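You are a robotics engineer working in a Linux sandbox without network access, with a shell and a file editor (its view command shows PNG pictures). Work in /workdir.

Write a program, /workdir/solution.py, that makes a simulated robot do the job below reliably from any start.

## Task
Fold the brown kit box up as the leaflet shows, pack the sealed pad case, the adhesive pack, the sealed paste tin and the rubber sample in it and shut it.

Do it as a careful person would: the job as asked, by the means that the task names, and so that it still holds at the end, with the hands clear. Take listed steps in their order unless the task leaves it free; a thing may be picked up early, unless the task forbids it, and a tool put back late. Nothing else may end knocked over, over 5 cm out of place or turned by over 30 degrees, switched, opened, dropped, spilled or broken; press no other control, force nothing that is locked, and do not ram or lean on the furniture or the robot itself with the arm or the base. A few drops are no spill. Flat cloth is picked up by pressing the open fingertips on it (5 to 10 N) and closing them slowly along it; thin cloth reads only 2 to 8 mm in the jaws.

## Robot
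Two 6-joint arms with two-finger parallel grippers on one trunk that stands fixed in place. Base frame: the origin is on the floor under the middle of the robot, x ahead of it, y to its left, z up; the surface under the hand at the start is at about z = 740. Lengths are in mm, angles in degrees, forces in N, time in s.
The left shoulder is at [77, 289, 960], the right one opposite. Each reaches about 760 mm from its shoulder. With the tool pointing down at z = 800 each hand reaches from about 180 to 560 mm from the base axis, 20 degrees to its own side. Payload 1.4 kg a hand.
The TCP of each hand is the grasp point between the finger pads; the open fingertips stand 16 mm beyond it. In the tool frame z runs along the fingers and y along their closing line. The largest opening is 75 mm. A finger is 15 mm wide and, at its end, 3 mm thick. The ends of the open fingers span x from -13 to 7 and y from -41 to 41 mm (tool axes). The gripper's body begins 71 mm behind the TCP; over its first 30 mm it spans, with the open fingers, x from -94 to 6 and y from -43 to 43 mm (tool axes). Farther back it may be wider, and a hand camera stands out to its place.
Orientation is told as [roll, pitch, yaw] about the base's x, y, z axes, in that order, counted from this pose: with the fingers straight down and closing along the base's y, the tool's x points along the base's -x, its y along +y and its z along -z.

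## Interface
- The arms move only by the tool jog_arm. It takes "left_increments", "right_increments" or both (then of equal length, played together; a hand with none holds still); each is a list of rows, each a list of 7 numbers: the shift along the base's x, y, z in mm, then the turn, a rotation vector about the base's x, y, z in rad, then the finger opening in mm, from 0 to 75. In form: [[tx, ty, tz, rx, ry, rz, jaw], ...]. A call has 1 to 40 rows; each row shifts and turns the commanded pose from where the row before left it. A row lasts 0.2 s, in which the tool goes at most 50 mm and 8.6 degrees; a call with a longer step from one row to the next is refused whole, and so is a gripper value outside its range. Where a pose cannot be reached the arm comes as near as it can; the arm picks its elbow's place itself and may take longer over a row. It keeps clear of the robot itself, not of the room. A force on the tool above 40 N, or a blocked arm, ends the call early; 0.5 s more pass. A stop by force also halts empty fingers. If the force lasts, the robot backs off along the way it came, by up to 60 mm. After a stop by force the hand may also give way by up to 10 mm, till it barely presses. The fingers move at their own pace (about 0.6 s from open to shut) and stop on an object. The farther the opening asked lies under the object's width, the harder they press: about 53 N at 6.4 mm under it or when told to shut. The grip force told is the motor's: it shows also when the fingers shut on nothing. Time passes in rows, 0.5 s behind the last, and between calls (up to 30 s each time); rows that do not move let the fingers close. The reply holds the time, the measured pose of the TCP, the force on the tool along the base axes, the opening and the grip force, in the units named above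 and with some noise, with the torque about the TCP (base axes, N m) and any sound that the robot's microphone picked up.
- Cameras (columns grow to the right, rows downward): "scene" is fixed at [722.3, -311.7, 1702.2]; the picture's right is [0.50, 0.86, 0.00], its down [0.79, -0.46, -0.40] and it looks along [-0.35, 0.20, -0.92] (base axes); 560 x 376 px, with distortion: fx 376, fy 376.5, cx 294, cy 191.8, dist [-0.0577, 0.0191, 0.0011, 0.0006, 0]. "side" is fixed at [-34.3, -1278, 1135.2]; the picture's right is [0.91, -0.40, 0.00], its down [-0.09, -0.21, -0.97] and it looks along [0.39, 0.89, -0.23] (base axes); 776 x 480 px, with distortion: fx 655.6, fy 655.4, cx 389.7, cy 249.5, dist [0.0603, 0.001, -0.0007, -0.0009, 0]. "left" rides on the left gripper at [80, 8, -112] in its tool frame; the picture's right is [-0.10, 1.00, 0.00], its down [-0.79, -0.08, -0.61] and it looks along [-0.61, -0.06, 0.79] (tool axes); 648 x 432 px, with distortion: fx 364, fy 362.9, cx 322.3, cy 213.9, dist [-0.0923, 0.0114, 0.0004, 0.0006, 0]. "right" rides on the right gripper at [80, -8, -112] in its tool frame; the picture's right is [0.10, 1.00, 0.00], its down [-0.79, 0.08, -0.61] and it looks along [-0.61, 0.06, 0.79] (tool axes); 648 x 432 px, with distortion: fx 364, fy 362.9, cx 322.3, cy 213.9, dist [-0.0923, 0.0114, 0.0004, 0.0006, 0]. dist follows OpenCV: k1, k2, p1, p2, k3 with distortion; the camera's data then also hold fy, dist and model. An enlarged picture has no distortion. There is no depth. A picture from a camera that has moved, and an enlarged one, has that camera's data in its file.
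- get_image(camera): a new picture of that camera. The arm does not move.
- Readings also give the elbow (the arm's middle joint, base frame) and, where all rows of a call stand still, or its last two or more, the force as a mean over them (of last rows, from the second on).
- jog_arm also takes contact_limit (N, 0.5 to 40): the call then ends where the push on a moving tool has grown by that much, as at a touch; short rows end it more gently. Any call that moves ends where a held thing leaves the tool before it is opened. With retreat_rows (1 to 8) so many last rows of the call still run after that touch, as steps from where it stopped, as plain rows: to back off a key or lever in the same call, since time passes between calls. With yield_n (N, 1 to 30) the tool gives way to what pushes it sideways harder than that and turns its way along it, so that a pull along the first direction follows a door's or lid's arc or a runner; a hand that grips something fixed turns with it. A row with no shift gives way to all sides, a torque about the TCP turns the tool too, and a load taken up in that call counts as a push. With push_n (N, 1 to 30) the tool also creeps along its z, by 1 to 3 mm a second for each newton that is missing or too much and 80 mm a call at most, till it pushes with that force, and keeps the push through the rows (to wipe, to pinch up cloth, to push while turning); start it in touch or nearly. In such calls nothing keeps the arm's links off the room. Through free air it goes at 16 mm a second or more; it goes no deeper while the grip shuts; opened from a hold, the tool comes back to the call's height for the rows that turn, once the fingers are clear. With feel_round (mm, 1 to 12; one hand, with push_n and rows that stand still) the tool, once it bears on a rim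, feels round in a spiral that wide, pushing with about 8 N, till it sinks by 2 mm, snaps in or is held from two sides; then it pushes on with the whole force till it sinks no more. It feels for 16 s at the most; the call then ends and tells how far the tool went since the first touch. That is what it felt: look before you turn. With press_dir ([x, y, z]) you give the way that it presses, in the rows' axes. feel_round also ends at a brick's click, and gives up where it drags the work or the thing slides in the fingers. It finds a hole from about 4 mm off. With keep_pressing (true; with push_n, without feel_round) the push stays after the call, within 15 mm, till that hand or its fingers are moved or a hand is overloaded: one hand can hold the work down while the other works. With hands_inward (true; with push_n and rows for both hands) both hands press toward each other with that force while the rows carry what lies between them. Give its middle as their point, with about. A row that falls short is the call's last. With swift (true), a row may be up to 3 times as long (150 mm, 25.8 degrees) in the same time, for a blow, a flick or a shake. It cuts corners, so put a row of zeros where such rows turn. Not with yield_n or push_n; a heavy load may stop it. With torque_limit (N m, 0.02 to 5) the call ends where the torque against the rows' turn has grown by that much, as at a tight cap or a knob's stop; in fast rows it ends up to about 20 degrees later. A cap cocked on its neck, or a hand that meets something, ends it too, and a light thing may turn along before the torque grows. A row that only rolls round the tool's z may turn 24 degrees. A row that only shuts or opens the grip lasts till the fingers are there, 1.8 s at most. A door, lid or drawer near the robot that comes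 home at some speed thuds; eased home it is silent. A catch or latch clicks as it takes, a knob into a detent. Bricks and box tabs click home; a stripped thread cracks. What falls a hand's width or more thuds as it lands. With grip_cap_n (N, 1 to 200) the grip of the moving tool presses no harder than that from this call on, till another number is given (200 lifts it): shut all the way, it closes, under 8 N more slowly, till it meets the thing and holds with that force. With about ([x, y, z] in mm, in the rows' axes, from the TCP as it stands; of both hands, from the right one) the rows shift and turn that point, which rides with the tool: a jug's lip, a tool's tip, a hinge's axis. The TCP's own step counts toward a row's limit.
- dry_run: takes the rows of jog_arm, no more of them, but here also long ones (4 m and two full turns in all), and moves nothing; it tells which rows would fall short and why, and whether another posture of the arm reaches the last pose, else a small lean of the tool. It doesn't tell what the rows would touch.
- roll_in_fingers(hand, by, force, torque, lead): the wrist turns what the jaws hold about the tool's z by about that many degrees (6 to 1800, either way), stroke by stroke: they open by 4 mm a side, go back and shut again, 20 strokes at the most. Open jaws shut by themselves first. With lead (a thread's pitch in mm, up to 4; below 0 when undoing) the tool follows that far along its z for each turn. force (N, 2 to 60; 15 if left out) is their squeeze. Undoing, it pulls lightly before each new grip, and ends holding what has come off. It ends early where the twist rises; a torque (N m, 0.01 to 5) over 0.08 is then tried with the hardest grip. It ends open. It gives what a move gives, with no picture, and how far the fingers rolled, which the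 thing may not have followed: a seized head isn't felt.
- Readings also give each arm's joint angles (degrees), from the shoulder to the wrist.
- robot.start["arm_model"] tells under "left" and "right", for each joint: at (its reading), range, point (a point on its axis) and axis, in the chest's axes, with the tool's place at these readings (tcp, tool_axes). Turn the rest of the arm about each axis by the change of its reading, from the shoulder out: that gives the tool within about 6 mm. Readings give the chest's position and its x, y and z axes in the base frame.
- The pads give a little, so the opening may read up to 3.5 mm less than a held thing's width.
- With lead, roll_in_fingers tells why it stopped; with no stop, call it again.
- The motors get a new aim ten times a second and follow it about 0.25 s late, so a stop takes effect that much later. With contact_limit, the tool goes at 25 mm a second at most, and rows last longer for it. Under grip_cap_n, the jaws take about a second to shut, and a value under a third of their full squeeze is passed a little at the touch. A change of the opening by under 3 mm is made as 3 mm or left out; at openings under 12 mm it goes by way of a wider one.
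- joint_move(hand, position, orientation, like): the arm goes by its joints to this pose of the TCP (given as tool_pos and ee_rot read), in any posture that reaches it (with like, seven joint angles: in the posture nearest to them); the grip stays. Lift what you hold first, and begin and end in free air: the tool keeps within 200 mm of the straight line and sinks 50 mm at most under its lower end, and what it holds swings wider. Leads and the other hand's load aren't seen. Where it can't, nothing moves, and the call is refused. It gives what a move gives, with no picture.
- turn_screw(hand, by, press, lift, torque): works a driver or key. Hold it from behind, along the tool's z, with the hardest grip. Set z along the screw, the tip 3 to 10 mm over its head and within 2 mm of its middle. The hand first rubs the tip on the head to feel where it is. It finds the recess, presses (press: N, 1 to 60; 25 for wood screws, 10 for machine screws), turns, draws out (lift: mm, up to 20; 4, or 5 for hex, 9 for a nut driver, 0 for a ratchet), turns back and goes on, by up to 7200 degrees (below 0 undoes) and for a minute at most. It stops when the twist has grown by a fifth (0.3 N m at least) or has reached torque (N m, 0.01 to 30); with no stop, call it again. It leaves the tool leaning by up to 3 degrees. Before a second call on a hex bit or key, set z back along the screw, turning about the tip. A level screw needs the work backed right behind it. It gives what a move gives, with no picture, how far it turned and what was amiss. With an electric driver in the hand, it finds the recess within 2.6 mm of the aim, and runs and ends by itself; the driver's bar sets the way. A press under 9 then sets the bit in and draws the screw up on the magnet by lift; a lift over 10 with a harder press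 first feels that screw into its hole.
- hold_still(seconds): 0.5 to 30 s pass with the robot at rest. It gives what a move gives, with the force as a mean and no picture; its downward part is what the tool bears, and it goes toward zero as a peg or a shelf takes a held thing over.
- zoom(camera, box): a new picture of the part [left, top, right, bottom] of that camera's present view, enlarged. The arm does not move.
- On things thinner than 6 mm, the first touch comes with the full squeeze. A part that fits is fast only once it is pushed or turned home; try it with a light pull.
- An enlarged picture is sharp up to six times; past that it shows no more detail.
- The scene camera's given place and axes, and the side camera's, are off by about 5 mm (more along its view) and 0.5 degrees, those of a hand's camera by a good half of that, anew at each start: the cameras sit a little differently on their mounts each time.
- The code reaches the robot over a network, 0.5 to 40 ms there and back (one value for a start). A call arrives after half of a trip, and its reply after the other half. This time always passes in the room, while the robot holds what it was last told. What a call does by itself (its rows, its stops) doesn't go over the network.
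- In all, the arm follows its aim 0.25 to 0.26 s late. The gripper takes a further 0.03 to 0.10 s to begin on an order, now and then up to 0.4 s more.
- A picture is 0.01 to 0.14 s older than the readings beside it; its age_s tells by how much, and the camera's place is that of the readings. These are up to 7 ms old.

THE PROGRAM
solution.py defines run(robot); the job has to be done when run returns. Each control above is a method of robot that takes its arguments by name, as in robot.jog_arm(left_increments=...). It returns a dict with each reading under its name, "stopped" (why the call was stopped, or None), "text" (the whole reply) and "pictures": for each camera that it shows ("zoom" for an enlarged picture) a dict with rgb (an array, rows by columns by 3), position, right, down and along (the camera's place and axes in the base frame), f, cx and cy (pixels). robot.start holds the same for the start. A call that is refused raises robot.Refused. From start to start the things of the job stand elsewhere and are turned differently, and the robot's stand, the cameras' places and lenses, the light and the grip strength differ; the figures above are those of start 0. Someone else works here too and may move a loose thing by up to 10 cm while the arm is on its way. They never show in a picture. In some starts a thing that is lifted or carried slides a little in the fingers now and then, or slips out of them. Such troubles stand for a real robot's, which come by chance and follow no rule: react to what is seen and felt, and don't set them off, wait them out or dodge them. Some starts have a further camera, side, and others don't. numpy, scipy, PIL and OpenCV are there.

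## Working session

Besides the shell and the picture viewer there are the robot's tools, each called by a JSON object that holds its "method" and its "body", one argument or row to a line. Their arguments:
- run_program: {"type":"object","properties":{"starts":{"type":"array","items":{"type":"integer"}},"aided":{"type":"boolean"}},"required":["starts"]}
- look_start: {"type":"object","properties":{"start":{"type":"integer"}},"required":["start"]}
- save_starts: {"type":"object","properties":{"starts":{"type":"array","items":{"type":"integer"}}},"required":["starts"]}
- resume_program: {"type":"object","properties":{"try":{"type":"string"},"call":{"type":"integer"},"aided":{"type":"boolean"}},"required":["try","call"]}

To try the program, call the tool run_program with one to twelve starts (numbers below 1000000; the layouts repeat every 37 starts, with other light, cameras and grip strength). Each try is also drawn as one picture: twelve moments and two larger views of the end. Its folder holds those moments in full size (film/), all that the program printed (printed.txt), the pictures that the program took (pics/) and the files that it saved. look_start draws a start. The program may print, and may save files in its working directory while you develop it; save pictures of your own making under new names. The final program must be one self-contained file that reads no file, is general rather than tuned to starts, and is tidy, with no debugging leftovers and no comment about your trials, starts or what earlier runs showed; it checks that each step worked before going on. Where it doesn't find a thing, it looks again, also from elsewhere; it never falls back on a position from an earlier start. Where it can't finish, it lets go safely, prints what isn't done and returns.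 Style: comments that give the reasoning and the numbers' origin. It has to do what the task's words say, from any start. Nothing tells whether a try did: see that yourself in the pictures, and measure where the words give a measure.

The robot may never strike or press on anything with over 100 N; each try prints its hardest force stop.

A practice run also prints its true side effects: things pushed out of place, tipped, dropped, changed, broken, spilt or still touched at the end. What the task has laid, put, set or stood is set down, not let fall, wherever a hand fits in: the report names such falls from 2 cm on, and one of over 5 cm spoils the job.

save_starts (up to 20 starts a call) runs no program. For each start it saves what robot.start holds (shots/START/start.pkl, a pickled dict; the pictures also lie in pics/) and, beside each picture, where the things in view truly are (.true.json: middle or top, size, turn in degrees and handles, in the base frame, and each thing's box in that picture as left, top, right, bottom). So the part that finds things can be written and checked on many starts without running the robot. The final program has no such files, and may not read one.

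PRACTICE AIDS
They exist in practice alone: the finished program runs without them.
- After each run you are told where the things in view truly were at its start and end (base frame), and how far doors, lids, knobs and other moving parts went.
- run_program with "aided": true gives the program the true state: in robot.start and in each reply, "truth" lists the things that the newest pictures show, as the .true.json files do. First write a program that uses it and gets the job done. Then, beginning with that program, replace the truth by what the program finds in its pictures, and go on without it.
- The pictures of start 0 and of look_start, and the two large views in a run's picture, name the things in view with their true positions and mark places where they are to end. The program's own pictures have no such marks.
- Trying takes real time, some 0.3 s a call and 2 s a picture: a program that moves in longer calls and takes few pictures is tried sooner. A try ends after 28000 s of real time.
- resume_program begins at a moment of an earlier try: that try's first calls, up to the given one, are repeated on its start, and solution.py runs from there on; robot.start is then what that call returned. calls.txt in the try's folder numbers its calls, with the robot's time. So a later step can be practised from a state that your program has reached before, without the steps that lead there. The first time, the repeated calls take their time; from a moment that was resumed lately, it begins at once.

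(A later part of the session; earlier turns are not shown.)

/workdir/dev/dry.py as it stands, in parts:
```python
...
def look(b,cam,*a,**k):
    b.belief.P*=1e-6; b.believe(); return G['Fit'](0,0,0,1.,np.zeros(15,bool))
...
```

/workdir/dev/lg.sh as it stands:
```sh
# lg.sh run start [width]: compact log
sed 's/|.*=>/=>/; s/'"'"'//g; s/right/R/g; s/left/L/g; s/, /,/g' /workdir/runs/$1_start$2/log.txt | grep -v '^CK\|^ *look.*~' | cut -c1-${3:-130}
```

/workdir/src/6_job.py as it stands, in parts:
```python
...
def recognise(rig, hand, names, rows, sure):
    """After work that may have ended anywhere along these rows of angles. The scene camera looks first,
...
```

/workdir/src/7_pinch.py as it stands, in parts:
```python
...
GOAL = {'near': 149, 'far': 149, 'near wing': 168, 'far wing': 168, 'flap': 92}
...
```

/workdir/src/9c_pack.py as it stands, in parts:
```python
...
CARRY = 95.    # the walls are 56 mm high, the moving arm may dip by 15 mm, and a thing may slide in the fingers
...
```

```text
truly, at the start (base frame, mm): brown kit box middle [435.0, -67.0, 741.0], turned 166.0 degrees; sealed pad case middle [502.0, 233.0, 749.0], turned -55.0 degrees; brown kit box inside top [434.0, -69.0, 743.0], turned 166.0 degrees; adhesive pack middle [631.0, 197.0, 750.0], turned 160.0 degrees; sealed paste tin middle [605.0, 276.0, 749.0], turned -88.0 degrees; rubber sample middle [396.0, 252.0, 749.0], turned -115.0 degrees; brown kit box right side middle [320.0, -38.0, 741.0], turned to -0.0 degrees (shut 90.0, open 0.0); brown kit box right back ear middle [293.0, -147.0, 741.0], turned to 0.0 degrees (shut 90.0, open 0.0); brown kit box right front ear middle [348.0, 71.0, 741.0], turned to -0.0 degrees (shut 90.0, open 0.0); brown kit box back wall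 middle [407.0, -177.0, 741.0], turned to -0.0 degrees (shut 90.0, open 0.0); brown kit box front wall middle [463.0, 43.0, 741.0], turned to -0.0 degrees (shut 90.0, open 0.0); brown kit box right lid wing middle [275.0, -258.0, 741.0], turned to 0.0 degrees (shut 90.0, open 0.0); brown kit box wall top middle [470.0, 72.0, 741.0], turned to -0.0 degrees (shut 90.0, open 0.0); brown kit box inner wall middle [477.0, 100.0, 741.0], turned to -0.0 degrees (shut 90.0, open 0.0); brown kit box lid middle [380.0, -281.0, 741.0], turned to -0.0 degrees (shut 90.0, open 0.0); brown kit box left side middle [549.0, -96.0, 741.0], turned to 0.0 degrees (shut 90.0, open 0.0)
truly, at the end (base frame, mm): brown kit box middle [413.0, 8.0, 741.0], turned -179.0 degrees; sealed pad case middle [453.0, -27.0, 752.0], turned -89.0 degrees; brown kit box inside top [413.0, 6.0, 743.0], turned -179.0 degrees; adhesive pack middle [376.0, -30.0, 753.0], turned 136.0 degrees; sealed paste tin middle [448.0, 44.0, 752.0], turned -151.0 degrees; rubber sample middle [370.0, 41.0, 752.0], turned -174.0 degrees; bored stopper middle [430.0, -538.0, 762.0], turned -90.0 degrees; bored stopper middle [430.0, -468.0, 762.0], turned -90.0 degrees; bored stopper middle [430.0, -608.0, 762.0], turned -90.0 degrees; ageing tube middle [515.0, -538.0, 803.0], turned -90.0 degrees; brown kit box right front ear middle [350.0, 91.0, 768.0], turned to 89.6 degrees (shut 90.0, open 0.0); ageing tube middle [515.0, -468.0, 803.0], turned -90.0 degrees; tube board middle [470.0, -538.0, 759.0], turned -90.0 degrees; brown kit box wall top middle [412.0, 92.0, 794.0], turned to 90.9 degrees (shut 90.0, open 0.0); ageing tube middle [515.0, -608.0, 803.0], turned -90.0 degrees; brown kit box front wall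 middle [412.0, 95.0, 768.0], turned to 89.5 degrees (shut 90.0, open 0.0)
truly, parts that move: brown kit box right side turns from 90 (shut) to 0 (open) degrees: -0 at the start, -0 to 116.6 on the way, 89.5 at the end; brown kit box right back ear turns from 90 (shut) to 0 (open) degrees: 0 at the start, 0 to 165 on the way, 90.9 at the end; brown kit box right front ear turns from 90 (shut) to 0 (open) degrees: -0 at the start, -0 to 149.7 on the way, 89.6 at the end; brown kit box back wall turns from 90 (shut) to 0 (open) degrees: -0 at the start, -2.2 to 90.5 on the way, 87.9 at the end; brown kit box front wall turns from 90 (shut) to 0 (open) degrees: -0 at the start, -2.4 to 90.5 on the way, 89.5 at the end; brown kit box right lid wing turns from 90 (shut) to 0 (open) degrees: 0 at the start, 0 to 159.8 on the way, 94.4 at the end; brown kit box wall top turns from 90 (shut) to 0 (open) degrees: -0 at the start, -0 to 97.9 on the way, 90.9 at the end; brown kit box inner wall turns from 90 (shut) to 0 (open) degrees: -0 at the start, -1.4 to 105.5 on the way, 88.3 at the end
DONE front=90 top=91 inner=88 back=88 lid=93 flap=86 near=90 nfe=90 nbe=91 nw=94 far=90 ffe=90 fbe=90 fw=88

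start 81: the program ran to its end; ended at 1581 s after 756 calls; force stops 1, the hardest at 40 N; side effects: none; picture: runs/102_start81/film.png
truly, at the start (base frame, mm): brown kit box middle [404.0, -224.0, 741.0], turned 170.0 degrees; sealed pad case middle [486.0, 6.0, 749.0], turned -83.0 degrees; brown kit box inside top [403.0, -226.0, 743.0], turned 170.0 degrees; adhesive pack middle [309.0, 54.0, 750.0], turned 146.0 degrees; sealed paste tin middle [575.0, 67.0, 749.0], turned 96.0 degrees; rubber sample middle [416.0, 8.0, 749.0], turned -25.0 degrees; brown kit box right side middle [287.0, -205.0, 741.0], turned to 0.0 degrees (shut 90.0, open 0.0); brown kit box right back ear middle [269.0, -316.0, 741.0], turned to 0.0 degrees (shut 90.0, open 0.0); brown kit box inner wall middle [433.0, -54.0, 741.0], turned to -0.0 degrees (shut 90.0, open 0.0); brown kit box back wall middle [385.0, -336.0, 741.0], turned to -0.0 degrees (shut 90.0, open 0.0); brown kit box right front ear middle [306.0, -94.0, 741.0], turned to -0.0 degrees (shut 90.0, open 0.0); brown kit box wall top middle [428.0, -83.0, 741.0], turned to -0.0 degrees (shut 90.0, open 0.0); brown kit box front wall middle [423.0, -113.0, 741.0], turned to -0.0 degrees (shut 90.0, open 0.0); brown kit box right lid wing middle [260.0, -428.0, 741.0], turned to 0.0 degrees (shut 90.0, open 0.0); brown kit box lid middle [367.0, -443.0, 741.0], turned to 0.0 degrees (shut 90.0, open 0.0); brown kit box left side middle [520.0, -244.0, 741.0], turned to 0.0 degrees (shut 90.0, open 0.0)
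truly, at the end (base frame, mm): brown kit box middle [393.0, -129.0, 741.0], turned -180.0 degrees; sealed pad case middle [351.0, -161.0, 752.0], turned -89.0 degrees; brown kit box inside top [393.0, -131.0, 743.0], turned -180.0 degrees; adhesive pack middle [424.0, -169.0, 753.0], turned 0.0 degrees; sealed paste tin middle [429.0, -89.0, 752.0], turned 37.0 degrees; rubber sample middle [351.0, -94.0, 752.0], turned -52.0 degrees; bored stopper middle [380.0, -668.0, 762.0], turned -90.0 degrees; ageing tube middle [465.0, -668.0, 803.0], turned -90.0 degrees; bored stopper middle [380.0, -738.0, 762.0], turned -90.0 degrees; ageing tube middle [465.0, -738.0, 803.0], turned -90.0 degrees; tube board middle [420.0, -738.0, 759.0], turned -90.0 degrees; brown kit box right back ear middle [331.0, -213.0, 768.0], turned to 89.5 degrees (shut 90.0, open 0.0); bored stopper middle [380.0, -808.0, 762.0], turned -90.0 degrees; brown kit box back wall middle [393.0, -217.0, 768.0], turned to 87.7 degrees (shut 90.0, open 0.0); ageing tube middle [465.0, -808.0, 803.0], turned -90.0 degrees; brown kit box left back ear middle [456.0, -212.0, 768.0], turned to 89.5 degrees (shut 90.0, open 0.0)
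truly, parts that move: brown kit box right side turns from 90 (shut) to 0 (open) degrees: 0 at the start, 0 to 123.1 on the way, 89.9 at the end; brown kit box right back ear turns from 90 (shut) to 0 (open) degrees: 0 at the start, 0 to 164.3 on the way, 89.5 at the end; brown kit box inner wall turns from 90 (shut) to 0 (open) degrees: -0 at the start, -0 to 100.6 on the way, 87.1 at the end; brown kit box back wall turns from 90 (shut) to 0 (open) degrees: -0 at the start, -1.4 to 90.6 on the way, 87.7 at the end; brown kit box right front ear turns from 90 (shut) to 0 (open) degrees: -0 at the start, -1.2 to 148.2 on the way, 89.6 at the end; brown kit box wall top turns from 90 (shut) to 0 (open) degrees: -0 at the start, -0 to 98.2 on the way, 92.2 at the end; brown kit box front wall turns from 90 (shut) to 0 (open) degrees: -0 at the start, -0.3 to 90.5 on the way, 89.5 at the end; brown kit box right lid wing turns from 90 (shut) to 0 (open) degrees: 0 at the start, 0 to 159.7 on the way, 93.8 at the end
DONE front=90 top=92 inner=87 back=88 lid=94 flap=85 near=90 nfe=90 nbe=90 nw=94 far=90 ffe=90 fbe=90 fw=88

start 82: the program ran to its end; ended at 4301 s after 1604 calls; force stops 0; side effects: none; picture: runs/102_start82/film.png
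truly, at the start (base frame, mm): brown kit box middle [367.0, -127.0, 741.0], turned 162.0 degrees; sealed pad case middle [493.0, 134.0, 749.0], turned 45.0 degrees; brown kit box inside top [366.0, -129.0, 743.0], turned 162.0 degrees; adhesive pack middle [385.0, 173.0, 750.0], turned -73.0 degrees; sealed paste tin middle [254.0, 153.0, 749.0], turned 1.0 degrees; rubber sample middle [270.0, 235.0, 749.0], turned -53.0 degrees; brown kit box right side middle [254.0, -91.0, 741.0], turned to 0.0 degrees (shut 90.0, open 0.0); brown kit box inner wall middle [419.0, 37.0, 741.0], turned to -0.0 degrees (shut 90.0, open 0.0); brown kit box right front ear middle [289.0, 16.0, 741.0], turned to -0.0 degrees (shut 90.0, open 0.0); brown kit box wall top middle [410.0, 9.0, 741.0], turned to -0.0 degrees (shut 90.0, open 0.0); brown kit box front wall middle [401.0, -19.0, 741.0], turned to -0.0 degrees (shut 90.0, open 0.0); brown kit box right back ear middle [220.0, -198.0, 741.0], turned to 0.0 degrees (shut 90.0, open 0.0); brown kit box back wall middle [332.0, -235.0, 741.0], turned to -0.0 degrees (shut 90.0, open 0.0); brown kit box left side middle [479.0, -163.0, 741.0], turned to 0.0 degrees (shut 90.0, open 0.0); brown kit box left front ear middle [513.0, -56.0, 741.0], turned to -0.0 degrees (shut 90.0, open 0.0); brown kit box right lid wing middle [196.0, -308.0, 741.0], turned to 0.0 degrees (shut 90.0, open 0.0)
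truly, at the end (base frame, mm): brown kit box middle [400.0, -41.0, 741.0], turned -178.0 degrees; sealed pad case middle [356.0, -80.0, 752.0], turned -87.0 degrees; brown kit box inside top [400.0, -43.0, 743.0], turned -178.0 degrees; adhesive pack middle [437.0, -11.0, 753.0], turned -43.0 degrees; sealed paste tin middle [359.0, -12.0, 752.0], turned -22.0 degrees; rubber sample middle [440.0, -82.0, 752.0], turned 164.0 degrees; bored stopper middle [328.0, -524.0, 762.0], turned -89.0 degrees; bored stopper middle [330.0, -595.0, 762.0], turned -89.0 degrees; ageing tube middle [413.0, -523.0, 803.0], turned -88.0 degrees; ageing tube middle [414.0, -593.0, 803.0], turned -88.0 degrees; bored stopper middle [331.0, -665.0, 762.0], turned -89.0 degrees; tube board middle [369.0, -594.0, 759.0], turned -88.0 degrees; ageing tube middle [416.0, -663.0, 803.0], turned -88.0 degrees; brown kit box wall top middle [397.0, 42.0, 795.0], turned to 84.9 degrees (shut 90.0, open 0.0); brown kit box right front ear middle [335.0, 40.0, 768.0], turned to 89.6 degrees (shut 90.0, open 0.0); brown kit box front wall middle [397.0, 46.0, 768.0], turned to 89.5 degrees (shut 90.0, open 0.0)
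truly, parts that move: brown kit box right side turns from 90 (shut) to 0 (open) degrees: 0 at the start, 0 to 129 on the way, 89.8 at the end; brown kit box inner wall turns from 90 (shut) to 0 (open) degrees: -0 at the start, -0.1 to 116.9 on the way, 94.3 at the end; brown kit box right front ear turns from 90 (shut) to 0 (open) degrees: -0 at the start, -0 to 150.4 on the way, 89.6 at the end; brown kit box wall top turns from 90 (shut) to 0 (open) degrees: -0 at the start, -0.1 to 88.1 on the way, 84.9 at the end; brown kit box front wall turns from 90 (shut) to 0 (open) degrees: -0 at the start, -0.2 to 90.5 on the way, 89.5 at the end; brown kit box right back ear turns from 90 (shut) to 0 (open) degrees: 0 at the start, 0 to 165 on the way, 89.5 at the end; brown kit box back wall turns from 90 (shut) to 0 (open) degrees: -0 at the start, -2.2 to 90.5 on the way, 87.7 at the end; brown kit box left side turns from 90 (shut) to 0 (open) degrees: 0 at the start, 0 to 149 on the way, 89.5 at the end
DONE front=90 top=85 inner=94 back=88 lid=94 flap=86 near=90 nfe=90 nbe=90 nw=94 far=90 ffe=90 fbe=90 fw=88

start 85: the program ran to its end; ended at 265 s after 157 calls; force stops 0; side effects: at tube board was pushed out of place; picture: runs/102_start85/film.png
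truly, at the start (base frame, mm): brown kit box middle [403.0, -174.0, 741.0], turned 145.0 degrees; sealed pad case middle [450.0, 86.0, 749.0], turned 147.0 degrees; brown kit box inside top [402.0, -175.0, 743.0], turned 145.0 degrees; adhesive pack middle [633.0, 199.0, 750.0], turned -162.0 degrees; sealed paste tin middle [363.0, 70.0, 749.0], turned 165.0 degrees; rubber sample middle [547.0, 133.0, 749.0], turned 40.0 degrees; brown kit box right side middle [305.0, -106.0, 741.0], turned to 0.0 degrees (shut 90.0, open 0.0); brown kit box right back ear middle [242.0, -199.0, 741.0], turned to 0.0 degrees (shut 90.0, open 0.0); brown kit box right front ear middle [369.0, -14.0, 741.0], turned to -0.0 degrees (shut 90.0, open 0.0); brown kit box back wall middle [338.0, -267.0, 741.0], turned to -0.0 degrees (shut 90.0, open 0.0); brown kit box right lid wing middle [187.0, -297.0, 741.0], turned to 0.0 degrees (shut 90.0, open 0.0); brown kit box front wall middle [467.0, -80.0, 741.0], turned to -0.0 degrees (shut 90.0, open 0.0); brown kit box wall top middle [484.0, -56.0, 741.0], turned to -0.0 degrees (shut 90.0, open 0.0); brown kit box lid middle [277.0, -356.0, 741.0], turned to 0.0 degrees (shut 90.0, open 0.0); brown kit box inner wall middle [501.0, -31.0, 741.0], turned to -0.0 degrees (shut 90.0, open 0.0); brown kit box left side middle [500.0, -241.0, 741.0], turned to -0.0 degrees (shut 90.0, open 0.0)
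truly, at the end (base frame, mm): brown kit box middle [481.0, -198.0, 742.0], turned 162.0 degrees; sealed pad case middle [450.0, 86.0, 749.0], turned 147.0 degrees; brown kit box inside top [481.0, -200.0, 743.0], turned 162.0 degrees; adhesive pack middle [633.0, 199.0, 750.0], turned -162.0 degrees; sealed paste tin middle [363.0, 70.0, 749.0], turned 165.0 degrees; rubber sample middle [547.0, 133.0, 749.0], turned 40.0 degrees; brown kit box right back ear middle [353.0, -275.0, 767.0], turned to -0.1 degrees (shut 90.0, open 0.0); brown kit box right lid wing middle [310.0, -379.0, 742.0], turned to 0.1 degrees (shut 90.0, open 0.0); brown kit box back wall middle [446.0, -306.0, 742.0], turned to -0.0 degrees (shut 90.0, open 0.0); brown kit box right side middle [388.0, -168.0, 767.0], turned to 74.8 degrees (shut 90.0, open 0.0); brown kit box lid middle [413.0, -409.0, 741.0], turned to 0.0 degrees (shut 90.0, open 0.0); brown kit box left back ear middle [543.0, -336.0, 767.0], turned to -14.5 degrees (shut 90.0, open 0.0); brown kit box lid flap middle [381.0, -507.0, 742.0], turned to 0.0 degrees (shut 90.0, open 0.0); brown kit box left lid wing middle [514.0, -445.0, 742.0], turned to 0.9 degrees (shut 90.0, open 0.0); brown kit box left side middle [570.0, -227.0, 768.0], turned to 85.9 degrees (shut 90.0, open 0.0); brown kit box right front ear middle [422.0, -61.0, 767.0], turned to -0.0 degrees (shut 90.0, open 0.0)
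truly, parts that move: brown kit box right side turns from 90 (shut) to 0 (open) degrees: 0 at the start, 0 to 129.2 on the way, 74.8 at the end; brown kit box right back ear turns from 90 (shut) to 0 (open) degrees: 0 at the start, -0.1 to 0.4 on the way, -0.1 at the end; brown kit box right front ear turns from 90 (shut) to 0 (open) degrees: -0 at the start, -0 to 0.1 on the way, -0 at the end; brown kit box back wall turns from 90 (shut) to 0 (open) degrees: -0 at the start, -1.1 to 2.1 on the way, -0 at the end; brown kit box right lid wing turns from 90 (shut) to 0 (open) degrees: 0 at the start, 0 to 0.1 on the way, 0.1 at the end; brown kit box front wall turns from 90 (shut) to 0 (open) degrees: -0 at the start, -0.2 to 0.8 on the way, 0.6 at the end; brown kit box wall top turns from 90 (shut) to 0 (open) degrees: -0 at the start, -0.1 to 29.5 on the way, 10.8 at the end; brown kit box lid turns from 90 (shut) to 0 (open) degrees: 0 at the start, -0.1 to 0 on the way, 0 at the end
(b,step)
  File "solution.py", line 2557, in attempt
    return step(rig)
  File "solution.py", line 1597, in raise_sides
    raise_panel(rig, 'top', LIFTED)    # a start on the inner wall, for which the ears would be in the way later
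    ~~~~~~~~~~~^^^^^^^^^^^^^^^^^^^^
  File "solution.py", line 1588, in raise_panel
    pinch(rig, name, *make_room(rig, plan_pinch, name, enough + 2))
                      ~~~~~~~~~^^^^^^^^^^^^^^^^^^^^^^^^^^^^^^^^^^^
  File "solution.py", line 2717, in make_room
    try: return _mr(b,planner,*a,**k)
                ~~~^^^^^^^^^^^^^^^^^^
  File "solution.py", line 1561, in make_room
    plan, score = planner(room, room.box, -np.inf, *task)
                  ~~~~~~~^^^^^^^^^^^^^^^^^^^^^^^^^^^^^^^^
  File "solution.py", line 1459, in plan_pinch
    rolls = {min(roll, GOAL[name] - 90) for roll in Climb.rolls}
                       ~~~~^^^^^^
KeyError: 'top'

start 87: the program ran to its end; ended at 1693 s after 814 calls; force stops 1, the hardest at 42 N; side effects: none; picture: runs/102_start87/film.png
truly, at the start (base frame, mm): brown kit box middle [413.0, -274.0, 741.0], turned -173.0 degrees; sealed pad case middle [527.0, -57.0, 749.0], turned 4.0 degrees; brown kit box inside top [413.0, -275.0, 743.0], turned -173.0 degrees; adhesive pack middle [299.0, -75.0, 752.0], turned 0.0 degrees; sealed paste tin middle [273.0, -12.0, 749.0], turned 165.0 degrees; rubber sample middle [431.0, -11.0, 749.0], turned 73.0 degrees; brown kit box right side middle [296.0, -289.0, 741.0], turned to 0.0 degrees (shut 90.0, open 0.0); brown kit box right front ear middle [281.0, -177.0, 741.0], turned to -0.0 degrees (shut 90.0, open 0.0); brown kit box front wall middle [398.0, -161.0, 741.0], turned to -0.0 degrees (shut 90.0, open 0.0); brown kit box wall top middle [395.0, -132.0, 741.0], turned to -0.0 degrees (shut 90.0, open 0.0); brown kit box right back ear middle [310.0, -400.0, 741.0], turned to 0.0 degrees (shut 90.0, open 0.0); brown kit box back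 wall middle [427.0, -386.0, 741.0], turned to 0.0 degrees (shut 90.0, open 0.0); brown kit box inner wall middle [391.0, -103.0, 741.0], turned to 0.0 degrees (shut 90.0, open 0.0); brown kit box left side middle [530.0, -259.0, 741.0], turned to -0.0 degrees (shut 90.0, open 0.0); brown kit box left front ear middle [516.0, -147.0, 742.0], turned to -0.0 degrees (shut 90.0, open 0.0); brown kit box left back ear middle [544.0, -370.0, 741.0], turned to 0.0 degrees (shut 90.0, open 0.0)
truly, at the end (base frame, mm): brown kit box middle [371.0, -122.0, 741.0], turned -180.0 degrees; sealed pad case middle [409.0, -99.0, 752.0], turned 66.0 degrees; brown kit box inside top [371.0, -123.0, 743.0], turned -180.0 degrees; adhesive pack middle [333.0, -160.0, 753.0], turned 22.0 degrees; sealed paste tin middle [324.0, -93.0, 752.0], turned 82.0 degrees; rubber sample middle [405.0, -162.0, 752.0], turned 82.0 degrees; bored stopper middle [380.0, -668.0, 762.0], turned -90.0 degrees; ageing tube middle [465.0, -668.0, 803.0], turned -90.0 degrees; bored stopper middle [380.0, -738.0, 762.0], turned -90.0 degrees; ageing tube middle [465.0, -738.0, 803.0], turned -90.0 degrees; tube board middle [420.0, -738.0, 759.0], turned -90.0 degrees; bored stopper middle [380.0, -808.0, 762.0], turned -90.0 degrees; brown kit box right back ear middle [309.0, -205.0, 768.0], turned to 91.0 degrees (shut 90.0, open 0.0); brown kit box back wall middle [371.0, -209.0, 768.0], turned to 88.0 degrees (shut 90.0, open 0.0); ageing tube middle [465.0, -808.0, 803.0], turned -90.0 degrees; brown kit box right front ear middle [308.0, -38.0, 768.0], turned to 89.6 degrees (shut 90.0, open 0.0)
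truly, parts that move: brown kit box right side turns from 90 (shut) to 0 (open) degrees: 0 at the start, 0 to 118.2 on the way, 89.7 at the end; brown kit box right front ear turns from 90 (shut) to 0 (open) degrees: -0 at the start, -0.9 to 148.7 on the way, 89.6 at the end; brown kit box front wall turns from 90 (shut) to 0 (open) degrees: -0 at the start, -0.4 to 90.5 on the way, 89.5 at the end; brown kit box wall top turns from 90 (shut) to 0 (open) degrees: -0 at the start, -0.3 to 98.2 on the way, 92.8 at the end; brown kit box right back ear turns from 90 (shut) to 0 (open) degrees: 0 at the start, 0 to 165.5 on the way, 91 at the end; brown kit box back wall turns from 90 (shut) to 0 (open) degrees: 0 at the start, -1.6 to 90.5 on the way, 88 at the end; brown kit box inner wall turns from 90 (shut) to 0 (open) degrees: 0 at the start, -1.3 to 100.1 on the way, 86.4 at the end; brown kit box left side turns from 90 (shut) to 0 (open) degrees: -0 at the start, -0 to 149.3 on the way, 89.7 at the end
DONE front=90 top=93 inner=86 back=88 lid=94 flap=86 near=90 nfe=90 nbe=91 nw=94 far=90 ffe=90 fbe=91 fw=88

start 93: the program ran to its end; ended at 1680 s after 859 calls; force stops 0; side effects: at tube board was pushed out of place; picture: runs/102_start93/film.png
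truly, at the start (base frame, mm): brown kit box middle [460.0, -237.0, 741.0], turned 150.0 degrees; sealed pad case middle [405.0, -2.0, 749.0], turned -73.0 degrees; brown kit box inside top [459.0, -239.0, 743.0], turned 150.0 degrees; adhesive pack middle [502.0, 68.0, 750.0], turned 128.0 degrees; sealed paste tin middle [411.0, 107.0, 749.0], turned 39.0 degrees; rubber sample middle [654.0, 72.0, 749.0], turned -179.0 degrees; brown kit box right side middle [357.0, -178.0, 741.0], turned to 0.0 degrees (shut 90.0, open 0.0); brown kit box right back ear middle [301.0, -275.0, 741.0], turned to 0.0 degrees (shut 90.0, open 0.0); brown kit box back wall middle [402.0, -335.0, 741.0], turned to -0.0 degrees (shut 90.0, open 0.0); brown kit box right front ear middle [414.0, -81.0, 741.0], turned to -0.0 degrees (shut 90.0, open 0.0); brown kit box right lid wing middle [253.0, -377.0, 741.0], turned to 0.0 degrees (shut 90.0, open 0.0); brown kit box front wall middle [517.0, -139.0, 741.0], turned to -0.0 degrees (shut 90.0, open 0.0); brown kit box wall top middle [532.0, -114.0, 741.0], turned to -0.0 degrees (shut 90.0, open 0.0); brown kit box lid middle [348.0, -428.0, 741.0], turned to -0.0 degrees (shut 90.0, open 0.0); brown kit box inner wall middle [547.0, -88.0, 741.0], turned to -0.0 degrees (shut 90.0, open 0.0); brown kit box left side middle [562.0, -297.0, 741.0], turned to -0.0 degrees (shut 90.0, open 0.0)
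truly, at the end (base frame, mm): brown kit box middle [409.0, -139.0, 741.0], turned 179.0 degrees; sealed pad case middle [443.0, -182.0, 752.0], turned -91.0 degrees; brown kit box inside top [409.0, -141.0, 743.0], turned 179.0 degrees; adhesive pack middle [378.0, -176.0, 753.0], turned -159.0 degrees; sealed paste tin middle [366.0, -99.0, 752.0], turned -23.0 degrees; rubber sample middle [447.0, -105.0, 752.0], turned 111.0 degrees; bored stopper middle [508.0, -676.0, 762.0], turned -115.0 degrees; bored stopper middle [538.0, -613.0, 762.0], turned -115.0 degrees; brown kit box right back ear middle [344.0, -221.0, 768.0], turned to 89.5 degrees (shut 90.0, open 0.0); bored stopper middle [479.0, -740.0, 762.0], turned -115.0 degrees; brown kit box back wall middle [406.0, -227.0, 768.0], turned to 87.8 degrees (shut 90.0, open 0.0); brown kit box left back ear middle [469.0, -224.0, 768.0], turned to 89.6 degrees (shut 90.0, open 0.0); tube board middle [545.0, -694.0, 759.0], turned -115.0 degrees; ageing tube middle [586.0, -713.0, 803.0], turned -115.0 degrees; ageing tube middle [616.0, -649.0, 803.0], turned -115.0 degrees; brown kit box right lid wing middle [322.0, -141.0, 771.0], turned to 92.7 degrees (shut 90.0, open 0.0)
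truly, parts that move: brown kit box right side turns from 90 (shut) to 0 (open) degrees: 0 at the start, 0 to 128.9 on the way, 89.9 at the end; brown kit box right back ear turns from 90 (shut) to 0 (open) degrees: 0 at the start, -1.8 to 166.8 on the way, 89.5 at the end; brown kit box back wall turns from 90 (shut) to 0 (open) degrees: -0 at the start, -2.2 to 90.5 on the way, 87.8 at the end; brown kit box right front ear turns from 90 (shut) to 0 (open) degrees: -0 at the start, -4.5 to 148 on the way, 89.6 at the end; brown kit box right lid wing turns from 90 (shut) to 0 (open) degrees: 0 at the start, 0 to 157.7 on the way, 92.7 at the end; brown kit box front wall turns from 90 (shut) to 0 (open) degrees: -0 at the start, -0.3 to 90.5 on the way, 89.5 at the end; brown kit box wall top turns from 90 (shut) to 0 (open) degrees: -0 at the start, -0 to 98.4 on the way, 89.4 at the end; brown kit box lid turns from 90 (shut) to 0 (open) degrees: -0 at the start, -0.9 to 94.4 on the way, 94.4 at the end
DONE front=90 top=89 inner=90 back=88 lid=94 flap=85 near=90 nfe=90 nbe=90 nw=93 far=90 ffe=90 fbe=90 fw=88

start 96: the program ran to its end; ended at 1378 s after 696 calls; force stops 0; side effects: none; picture: runs/102_start96/film.png
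truly, at the start (base frame, mm): brown kit box middle [344.0, -228.0, 741.0], turned 179.0 degrees; sealed pad case middle [319.0, 46.0, 749.0], turned 1.0 degrees; brown kit box inside top [344.0, -229.0, 743.0], turned 179.0 degrees; adhesive pack middle [547.0, 44.0, 750.0], turned -42.0 degrees; sealed paste tin middle [254.0, 127.0, 749.0], turned 61.0 degrees; rubber sample middle [464.0, 116.0, 749.0], turned 148.0 degrees; brown kit box front wall middle [346.0, -114.0, 741.0], turned to -0.0 degrees (shut 90.0, open 0.0); brown kit box wall top middle [347.0, -85.0, 741.0], turned to -0.0 degrees (shut 90.0, open 0.0); brown kit box inner wall middle [348.0, -55.0, 741.0], turned to -0.0 degrees (shut 90.0, open 0.0); brown kit box right front ear middle [228.0, -112.0, 741.0], turned to -0.0 degrees (shut 90.0, open 0.0); brown kit box right side middle [226.0, -225.0, 741.0], turned to 0.0 degrees (shut 90.0, open 0.0); brown kit box left front ear middle [464.0, -118.0, 741.0], turned to -0.0 degrees (shut 90.0, open 0.0); brown kit box left side middle [462.0, -230.0, 741.0], turned to 0.0 degrees (shut 90.0, open 0.0); brown kit box back wall middle [341.0, -341.0, 741.0], turned to -0.0 degrees (shut 90.0, open 0.0); brown kit box right back ear middle [223.0, -337.0, 741.0], turned to 0.0 degrees (shut 90.0, open 0.0); brown kit box left back ear middle [459.0, -343.0, 741.0], turned to 0.0 degrees (shut 90.0, open 0.0)
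truly, at the end (base frame, mm): brown kit box middle [322.0, -115.0, 741.0], turned -178.0 degrees; sealed pad case middle [361.0, -154.0, 752.0], turned 92.0 degrees; brown kit box inside top [322.0, -116.0, 743.0], turned -178.0 degrees; adhesive pack middle [281.0, -151.0, 753.0], turned -88.0 degrees; rubber sample middle [280.0, -82.0, 752.0], turned 108.0 degrees; bored stopper middle [330.0, -618.0, 762.0], turned -90.0 degrees; ageing tube middle [415.0, -618.0, 803.0], turned -90.0 degrees; bored stopper middle [330.0, -688.0, 762.0], turned -90.0 degrees; ageing tube middle [415.0, -688.0, 803.0], turned -90.0 degrees; tube board middle [370.0, -688.0, 759.0], turned -90.0 degrees; bored stopper middle [330.0, -758.0, 762.0], turned -90.0 degrees; ageing tube middle [415.0, -758.0, 803.0], turned -90.0 degrees; brown kit box right back ear middle [263.0, -200.0, 768.0], turned to 91.3 degrees (shut 90.0, open 0.0); brown kit box back wall middle [325.0, -202.0, 768.0], turned to 87.9 degrees (shut 90.0, open 0.0); brown kit box left back ear middle [388.0, -196.0, 768.0], turned to 89.6 degrees (shut 90.0, open 0.0); brown kit box wall top middle [319.0, -31.0, 795.0], turned to 88.6 degrees (shut 90.0, open 0.0)
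truly, parts that move: brown kit box front wall turns from 90 (shut) to 0 (open) degrees: -0 at the start, -0.2 to 90.5 on the way, 89.5 at the end; brown kit box wall top turns from 90 (shut) to 0 (open) degrees: -0 at the start, -0.1 to 98.4 on the way, 88.6 at the end; brown kit box inner wall turns from 90 (shut) to 0 (open) degrees: -0 at the start, -0.1 to 110.6 on the way, 90.6 at the end; brown kit box right front ear turns from 90 (shut) to 0 (open) degrees: -0 at the start, -0 to 150 on the way, 89.6 at the end; brown kit box right side turns from 90 (shut) to 0 (open) degrees: 0 at the start, 0 to 122.5 on the way, 89.8 at the end; brown kit box left front ear turns from 90 (shut) to 0 (open) degrees: -0 at the start, -23.8 to 149.5 on the way, 89.6 at the end; brown kit box left side turns from 90 (shut) to 0 (open) degrees: 0 at the start, 0 to 146.4 on the way, 89.5 at the end; brown kit box back wall turns from 90 (shut) to 0 (open) degrees: -0 at the start, -1.5 to 90.5 on the way, 87.9 at the end
DONE front=90 top=89 inner=91 back=88 lid=94 flap=86 near=90 nfe=90 nbe=91 nw=90 far=90 ffe=90 fbe=90 fw=88

start 99: the program ran to its end; ended at 1612 s after 785 calls; force stops 0; side effects: none; picture: runs/102_start99/film.png
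truly, at the start (base frame, mm): brown kit box middle [510.0, -188.0, 741.0], turned 148.0 degrees; sealed pad case middle [571.0, 57.0, 749.0], turned 175.0 degrees; brown kit box inside top [509.0, -189.0, 743.0], turned 148.0 degrees; adhesive pack middle [675.0, 135.0, 750.0], turned -150.0 degrees; sealed paste tin middle [444.0, 36.0, 749.0], turned -93.0 degrees; rubber sample middle [459.0, 116.0, 749.0], turned -12.0 degrees; brown kit box right side middle [410.0, -125.0, 741.0], turned to 0.0 degrees (shut 90.0, open 0.0); brown kit box right back ear middle [350.0, -220.0, 741.0], turned to 0.0 degrees (shut 90.0, open 0.0); brown kit box right front ear middle [470.0, -30.0, 741.0], turned to -0.0 degrees (shut 90.0, open 0.0); brown kit box right lid wing middle [299.0, -320.0, 741.0], turned to 0.0 degrees (shut 90.0, open 0.0); brown kit box back wall middle [449.0, -284.0, 741.0], turned to -0.0 degrees (shut 90.0, open 0.0); brown kit box lid middle [392.0, -375.0, 741.0], turned to -0.0 degrees (shut 90.0, open 0.0); brown kit box front wall middle [570.0, -92.0, 741.0], turned to -0.0 degrees (shut 90.0, open 0.0); brown kit box wall top middle [586.0, -67.0, 741.0], turned to -0.0 degrees (shut 90.0, open 0.0); brown kit box inner wall middle [602.0, -42.0, 741.0], turned to -0.0 degrees (shut 90.0, open 0.0); brown kit box left side middle [610.0, -251.0, 741.0], turned to -0.0 degrees (shut 90.0, open 0.0)
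truly, at the end (base frame, mm): brown kit box middle [451.0, -90.0, 741.0], turned 179.0 degrees; sealed pad case middle [407.0, -124.0, 752.0], turned 155.0 degrees; brown kit box inside top [451.0, -92.0, 743.0], turned 179.0 degrees; adhesive pack middle [412.0, -60.0, 753.0], turned 179.0 degrees; sealed paste tin middle [486.0, -126.0, 752.0], turned 179.0 degrees; rubber sample middle [487.0, -57.0, 752.0], turned -57.0 degrees; bored stopper middle [480.0, -618.0, 762.0], turned -90.0 degrees; bored stopper middle [480.0, -688.0, 762.0], turned -90.0 degrees; ageing tube middle [565.0, -618.0, 803.0], turned -90.0 degrees; bored stopper middle [480.0, -758.0, 762.0], turned -90.0 degrees; ageing tube middle [565.0, -688.0, 803.0], turned -90.0 degrees; tube board middle [520.0, -688.0, 759.0], turned -90.0 degrees; brown kit box right front ear middle [391.0, -5.0, 768.0], turned to 89.6 degrees (shut 90.0, open 0.0); brown kit box wall top middle [453.0, -7.0, 794.0], turned to 90.5 degrees (shut 90.0, open 0.0); brown kit box right back ear middle [387.0, -171.0, 768.0], turned to 92.6 degrees (shut 90.0, open 0.0); brown kit box front wall middle [453.0, -3.0, 768.0], turned to 89.5 degrees (shut 90.0, open 0.0)
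truly, parts that move: brown kit box right side turns from 90 (shut) to 0 (open) degrees: 0 at the start, 0 to 116.8 on the way, 89.6 at the end; brown kit box right back ear turns from 90 (shut) to 0 (open) degrees: 0 at the start, -0.1 to 165.5 on the way, 92.6 at the end; brown kit box right front ear turns from 90 (shut) to 0 (open) degrees: -0 at the start, -0.8 to 149.2 on the way, 89.6 at the end; brown kit box right lid wing turns from 90 (shut) to 0 (open) degrees: 0 at the start, 0 to 145.7 on the way, 88 at the end; brown kit box back wall turns from 90 (shut) to 0 (open) degrees: -0 at the start, -2.2 to 90.5 on the way, 88.2 at the end; brown kit box lid turns from 90 (shut) to 0 (open) degrees: -0 at the start, -1.8 to 93.3 on the way, 93.3 at the end; brown kit box front wall turns from 90 (shut) to 0 (open) degrees: -0 at the start, -0.7 to 90.5 on the way, 89.5 at the end; brown kit box wall top turns from 90 (shut) to 0 (open) degrees: -0 at the start, -0.1 to 97.5 on the way, 90.5 at the end
DONE front=90 top=90 inner=89 back=88 lid=93 flap=87 near=90 nfe=90 nbe=93 nw=88 far=90 ffe=90 fbe=92 fw=88

start 110: the program ran to its end; ended at 1807 s after 885 calls; force stops 0; side effects: none; picture: runs/102_start110/film.png
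truly, at the start (base frame, mm): brown kit box middle [324.0, -185.0, 741.0], turned 175.0 degrees; sealed pad case middle [418.0, 95.0, 749.0], turned -1.0 degrees; brown kit box inside top [324.0, -187.0, 743.0], turned 175.0 degrees; adhesive pack middle [561.0, 42.0, 750.0], turned -157.0 degrees; sealed paste tin middle [328.0, 81.0, 749.0], turned 50.0 degrees; rubber sample middle [228.0, -3.0, 749.0], turned -67.0 degrees; brown kit box back wall middle [315.0, -298.0, 741.0], turned to -0.0 degrees (shut 90.0, open 0.0); brown kit box left back ear middle [432.0, -307.0, 741.0], turned to 0.0 degrees (shut 90.0, open 0.0); brown kit box left side middle [442.0, -195.0, 741.0], turned to 0.0 degrees (shut 90.0, open 0.0); brown kit box lid middle [305.0, -405.0, 741.0], turned to 0.0 degrees (shut 90.0, open 0.0); brown kit box left lid wing middle [412.0, -418.0, 741.0], turned to 0.0 degrees (shut 90.0, open 0.0); brown kit box right back ear middle [197.0, -287.0, 741.0], turned to 0.0 degrees (shut 90.0, open 0.0); brown kit box right side middle [207.0, -175.0, 741.0], turned to -0.0 degrees (shut 90.0, open 0.0); brown kit box front wall middle [334.0, -72.0, 741.0], turned to -0.0 degrees (shut 90.0, open 0.0); brown kit box left front ear middle [452.0, -83.0, 741.0], turned to -0.0 degrees (shut 90.0, open 0.0); box leaflet middle [647.0, -220.0, 873.0], turned -90.0 degrees
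truly, at the end (base frame, mm): brown kit box middle [399.0, -141.0, 741.0], turned 179.0 degrees; sealed pad case middle [352.0, -173.0, 752.0], turned -91.0 degrees; brown kit box inside top [399.0, -142.0, 743.0], turned 179.0 degrees; adhesive pack middle [434.0, -180.0, 753.0], turned 133.0 degrees; sealed paste tin middle [432.0, -109.0, 752.0], turned 67.0 degrees; rubber sample middle [354.0, -109.0, 752.0], turned -69.0 degrees; bored stopper middle [330.0, -618.0, 762.0], turned -90.0 degrees; ageing tube middle [415.0, -618.0, 803.0], turned -90.0 degrees; bored stopper middle [330.0, -688.0, 762.0], turned -90.0 degrees; ageing tube middle [415.0, -688.0, 803.0], turned -90.0 degrees; tube board middle [370.0, -688.0, 759.0], turned -90.0 degrees; bored stopper middle [330.0, -758.0, 762.0], turned -90.0 degrees; ageing tube middle [415.0, -758.0, 803.0], turned -90.0 degrees; brown kit box right back ear middle [335.0, -222.0, 768.0], turned to 91.8 degrees (shut 90.0, open 0.0); brown kit box back wall middle [397.0, -228.0, 768.0], turned to 87.9 degrees (shut 90.0, open 0.0); brown kit box left back ear middle [460.0, -224.0, 768.0], turned to 91.1 degrees (shut 90.0, open 0.0)
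truly, parts that move: brown kit box back wall turns from 90 (shut) to 0 (open) degrees: -0 at the start, -2.2 to 90.5 on the way, 87.9 at the end; brown kit box left back ear turns from 90 (shut) to 0 (open) degrees: 0 at the start, -23.1 to 156.7 on the way, 91.1 at the end; brown kit box left side turns from 90 (shut) to 0 (open) degrees: 0 at the start, 0 to 146.1 on the way, 89.7 at the end; brown kit box lid turns from 90 (shut) to 0 (open) degrees: 0 at the start, -1.9 to 94.4 on the way, 94.4 at the end; brown kit box left lid wing turns from 90 (shut) to 0 (open) degrees: 0 at the start, 0 to 142.4 on the way, 88.1 at the end; brown kit box right back ear turns from 90 (shut) to 0 (open) degrees: 0 at the start, 0 to 164.8 on the way, 91.8 at the end; brown kit box right side turns from 90 (shut) to 0 (open) degrees: -0 at the start, -0 to 122.1 on the way, 90 at the end; brown kit box front wall turns from 90 (shut) to 0 (open) degrees: -0 at the start, -0.5 to 90.5 on the way, 89.5 at the end
DONE front=90 top=92 inner=88 back=88 lid=94 flap=85 near=90 nfe=90 nbe=92 nw=98 far=90 ffe=90 fbe=91 fw=88
```

```bash
cd /workdir
for s in 85 93; do echo "--- $s"; sh dev/lg.sh 102 $s 95 | grep -v '^ *[rl][0-9]\|^ *true' | head -22; done; echo --- 38; sh dev/lg.sh 102 38 230 | sed -n '/^== pack/,$p' | head -24
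```

```text
--- 85
== find the blank  [ 401. -174.  -35.] [ 403. -174.  -35.]
Lift far (R,0,-1,40) => 8 d 2 0 0 t73
Lift far (R,0,-1,40) => 20 d 1 -1 0 t97
Climb far (R,0,-1,59) => 87 d 4 -1 0 t130
Lift near (R,0,1,40) => 16 d -3 3 1 t152
Climb near (R,0,1,40) => 75 d 0 3 0 t184
shift [ 409. -187.    0.] (near,0,1,0) => 69 d 38 -52 9 t208
Lift top (R,-50,1,40) => -0,11,0 d 1 1 0 t237
shift [ 444. -187.    0.] (near,0,1,0) => 75 d 35 23 7 t262
(b,step)
  File "solution.py",line 2557,in attempt
    return step(rig)
  File "solution.py",line 1597,in raise_sides
    raise_panel(rig,top,LIFTED)    # a start on the inner wall,for which the ears would be in t
    ~~~~~~~~~~~^^^^^^^^^^^^^^^^^^^^
  File "solution.py",line 1588,in raise_panel
    pinch(rig,name,*make_room(rig,plan_pinch,name,enough + 2))
                      ~~~~~~~~~^^^^^^^^^^^^^^^^^^^^^^^^^^^^^^^^^^^
  File "solution.py",line 2717,in make_room
    try: return _mr(b,planner,*a,**k)
                ~~~^^^^^^^^^^^^^^^^^^
  File "solution.py",line 1561,in make_room
--- 93
== find the blank  [ 455. -235.  -30.] [ 460. -237.  -30.]
Lift far (R,60,1,40) => 7 d -2 0 -1 t72
Lift far (R,60,1,40) => 18 d 0 0 0 t94
Climb far (R,60,1,56) => 85 d 7 0 0 t128
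Lift near (R,0,1,40) => 5 d -2 1 0 t150
Lift near (R,0,1,40) => 7 d -2 2 0 t167
Lift near (R,0,1,40) => 22 d -1 1 0 t189
Climb near (R,-60,1,40) => 75 d 0 0 1 t222
shift [ 487. -246.    0.] (near,0,1,0) => 75 d 54 -61 0 t245
  ! 156 shift R: r 2 (R): the arm was blocked; the commanded pose is now the meas
Backing off. R hand: stopped in row 2 (R hand): the arm was blocked; the commanded pose is now 
shift [ 507. -246.    0.] (near,0,1,0) => 76 d -48 42 23 t272
Lift top (R,-50,1,40) => -0,1,-0 d 1 3 0 t296
Lift top (R,-50,1,40) => -0,5,-1 d 0 2 0 t318
Lift top (R,-50,1,40) => -0,9,-1 d 0 2 0 t338
Lift top (R,-50,1,40) => -0,15,0 d 1 2 0 t360
== raise the side walls top=15 near=76 far=84 ffe=-8 fbe=-8 [ 462. -241.   -8.] [ 468. -243.   
ear nbe (R,-1,0) (-72,125,0,25,-60) => 92,76,y-1 d -1 -2 -1 t411
ear fbe (R,1,0) (-72,125,0,25,-60) => 91,85,y-1 d -2 -1 -1 t460
ear nfe (R,-1,0) None => 84,76,y-1 d 1 -1 -1 t509
shift [ 447. -246.    0.] (near,0,1,0) => 76 d -4 -6 4 t542
ear ffe (R,1,0) (-72,125,45,55,-35) => 84,86,y0 d 0 1 0 t588
--- 38
== pack the four things front=90 top=90 inner=89 back=38 flap=46 near=90 nfe=90 nbe=92 nw=94 far=89 ffe=90 fbe=92 fw=82 [399. -90.   0.] [404. -87.   0.]
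tuck_lid -28 0 n637 [399. -90.   0.]
    l0 38,-1,46 | r58 91,40,46 | l0 91,40,46 |    look 646 L 0.81 flap:48/57~1 lid:33/40~1 back:95/91~1 nbe:93/99~1 fbe:91/96~0 fw:86/81~1
Backing off. the wings catch on the side walls
l74 91,40,62 | l75 91,40,53 | r75 91,35,53 | r75 91,34,53 |    look 653 scene 0.96 flap:48/52~1 lid:24/20~3
=> 44,20,52 d 2 21 2 t1316
tuck_lid -28 -15 n655 [402. -68.   2.]
l0 44,20,52 | r59 91,40,52 | l0 91,39,52 |    look 665 L 0.86 flap:60/55~3 lid:33/40~1 back:96/91~1 nbe:93/99~1 fbe:91/99~0 fw:86/80~1
Backing off. the wings catch on the side walls
l75 91,40,53 | l75 91,40,53 | r75 91,38,53 | r75 91,35,52 |    look 672 scene 0.97 flap:56/52~2
=> 44,20,52 d 4 19 5 t1397
tuck_lid -15 -15 n676 [405. -49.   6.]
l0 44,20,52 | r59 91,40,52 | l0 91,39,52 |    look 686 L 0.68 lid:27/40~1 back:100/91~1 nbe:93/100~1 fbe:92/100~0
Backing off. the wings catch on the side walls
l75 91,39,52 | l75 91,39,52 | r75 91,38,52 | r75 91,38,52 |    look 695 R 0.92 nbe:93/99~1 fbe:91/96~0
=> 44,20,52 d 2 20 4 t1464
tuck_lid -15 -15 n695 [406. -31.  11.]
l0 44,20,52 | r58 91,40,52 | l0 91,40,52 |    look 705 L 0.68 lid:26/40~1 back:100/91~1 nbe:93/99~1 fbe:92/96~0
Backing off. the wings catch on the side walls
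l74 91,40,53 | l75 91,40,53 | r75 91,35,52 | r75 90,34,52 |    look 714 R 0.91 fbe:92/96~0 nbe:93/99~1
=> 44,20,52 d 0 21 3 t1530
tuck_lid -15 -15 n714 [407.  -9.  13.]
l0 44,20,52 | r59 91,40,52 | l0 91,40,52 |    look 724 L 0.72 flap:51/69~1 lid:28/40~1 back:98/91~1 nbe:93/99~1 fbe:92/96~0
Backing off. the wings catch on the side walls
```

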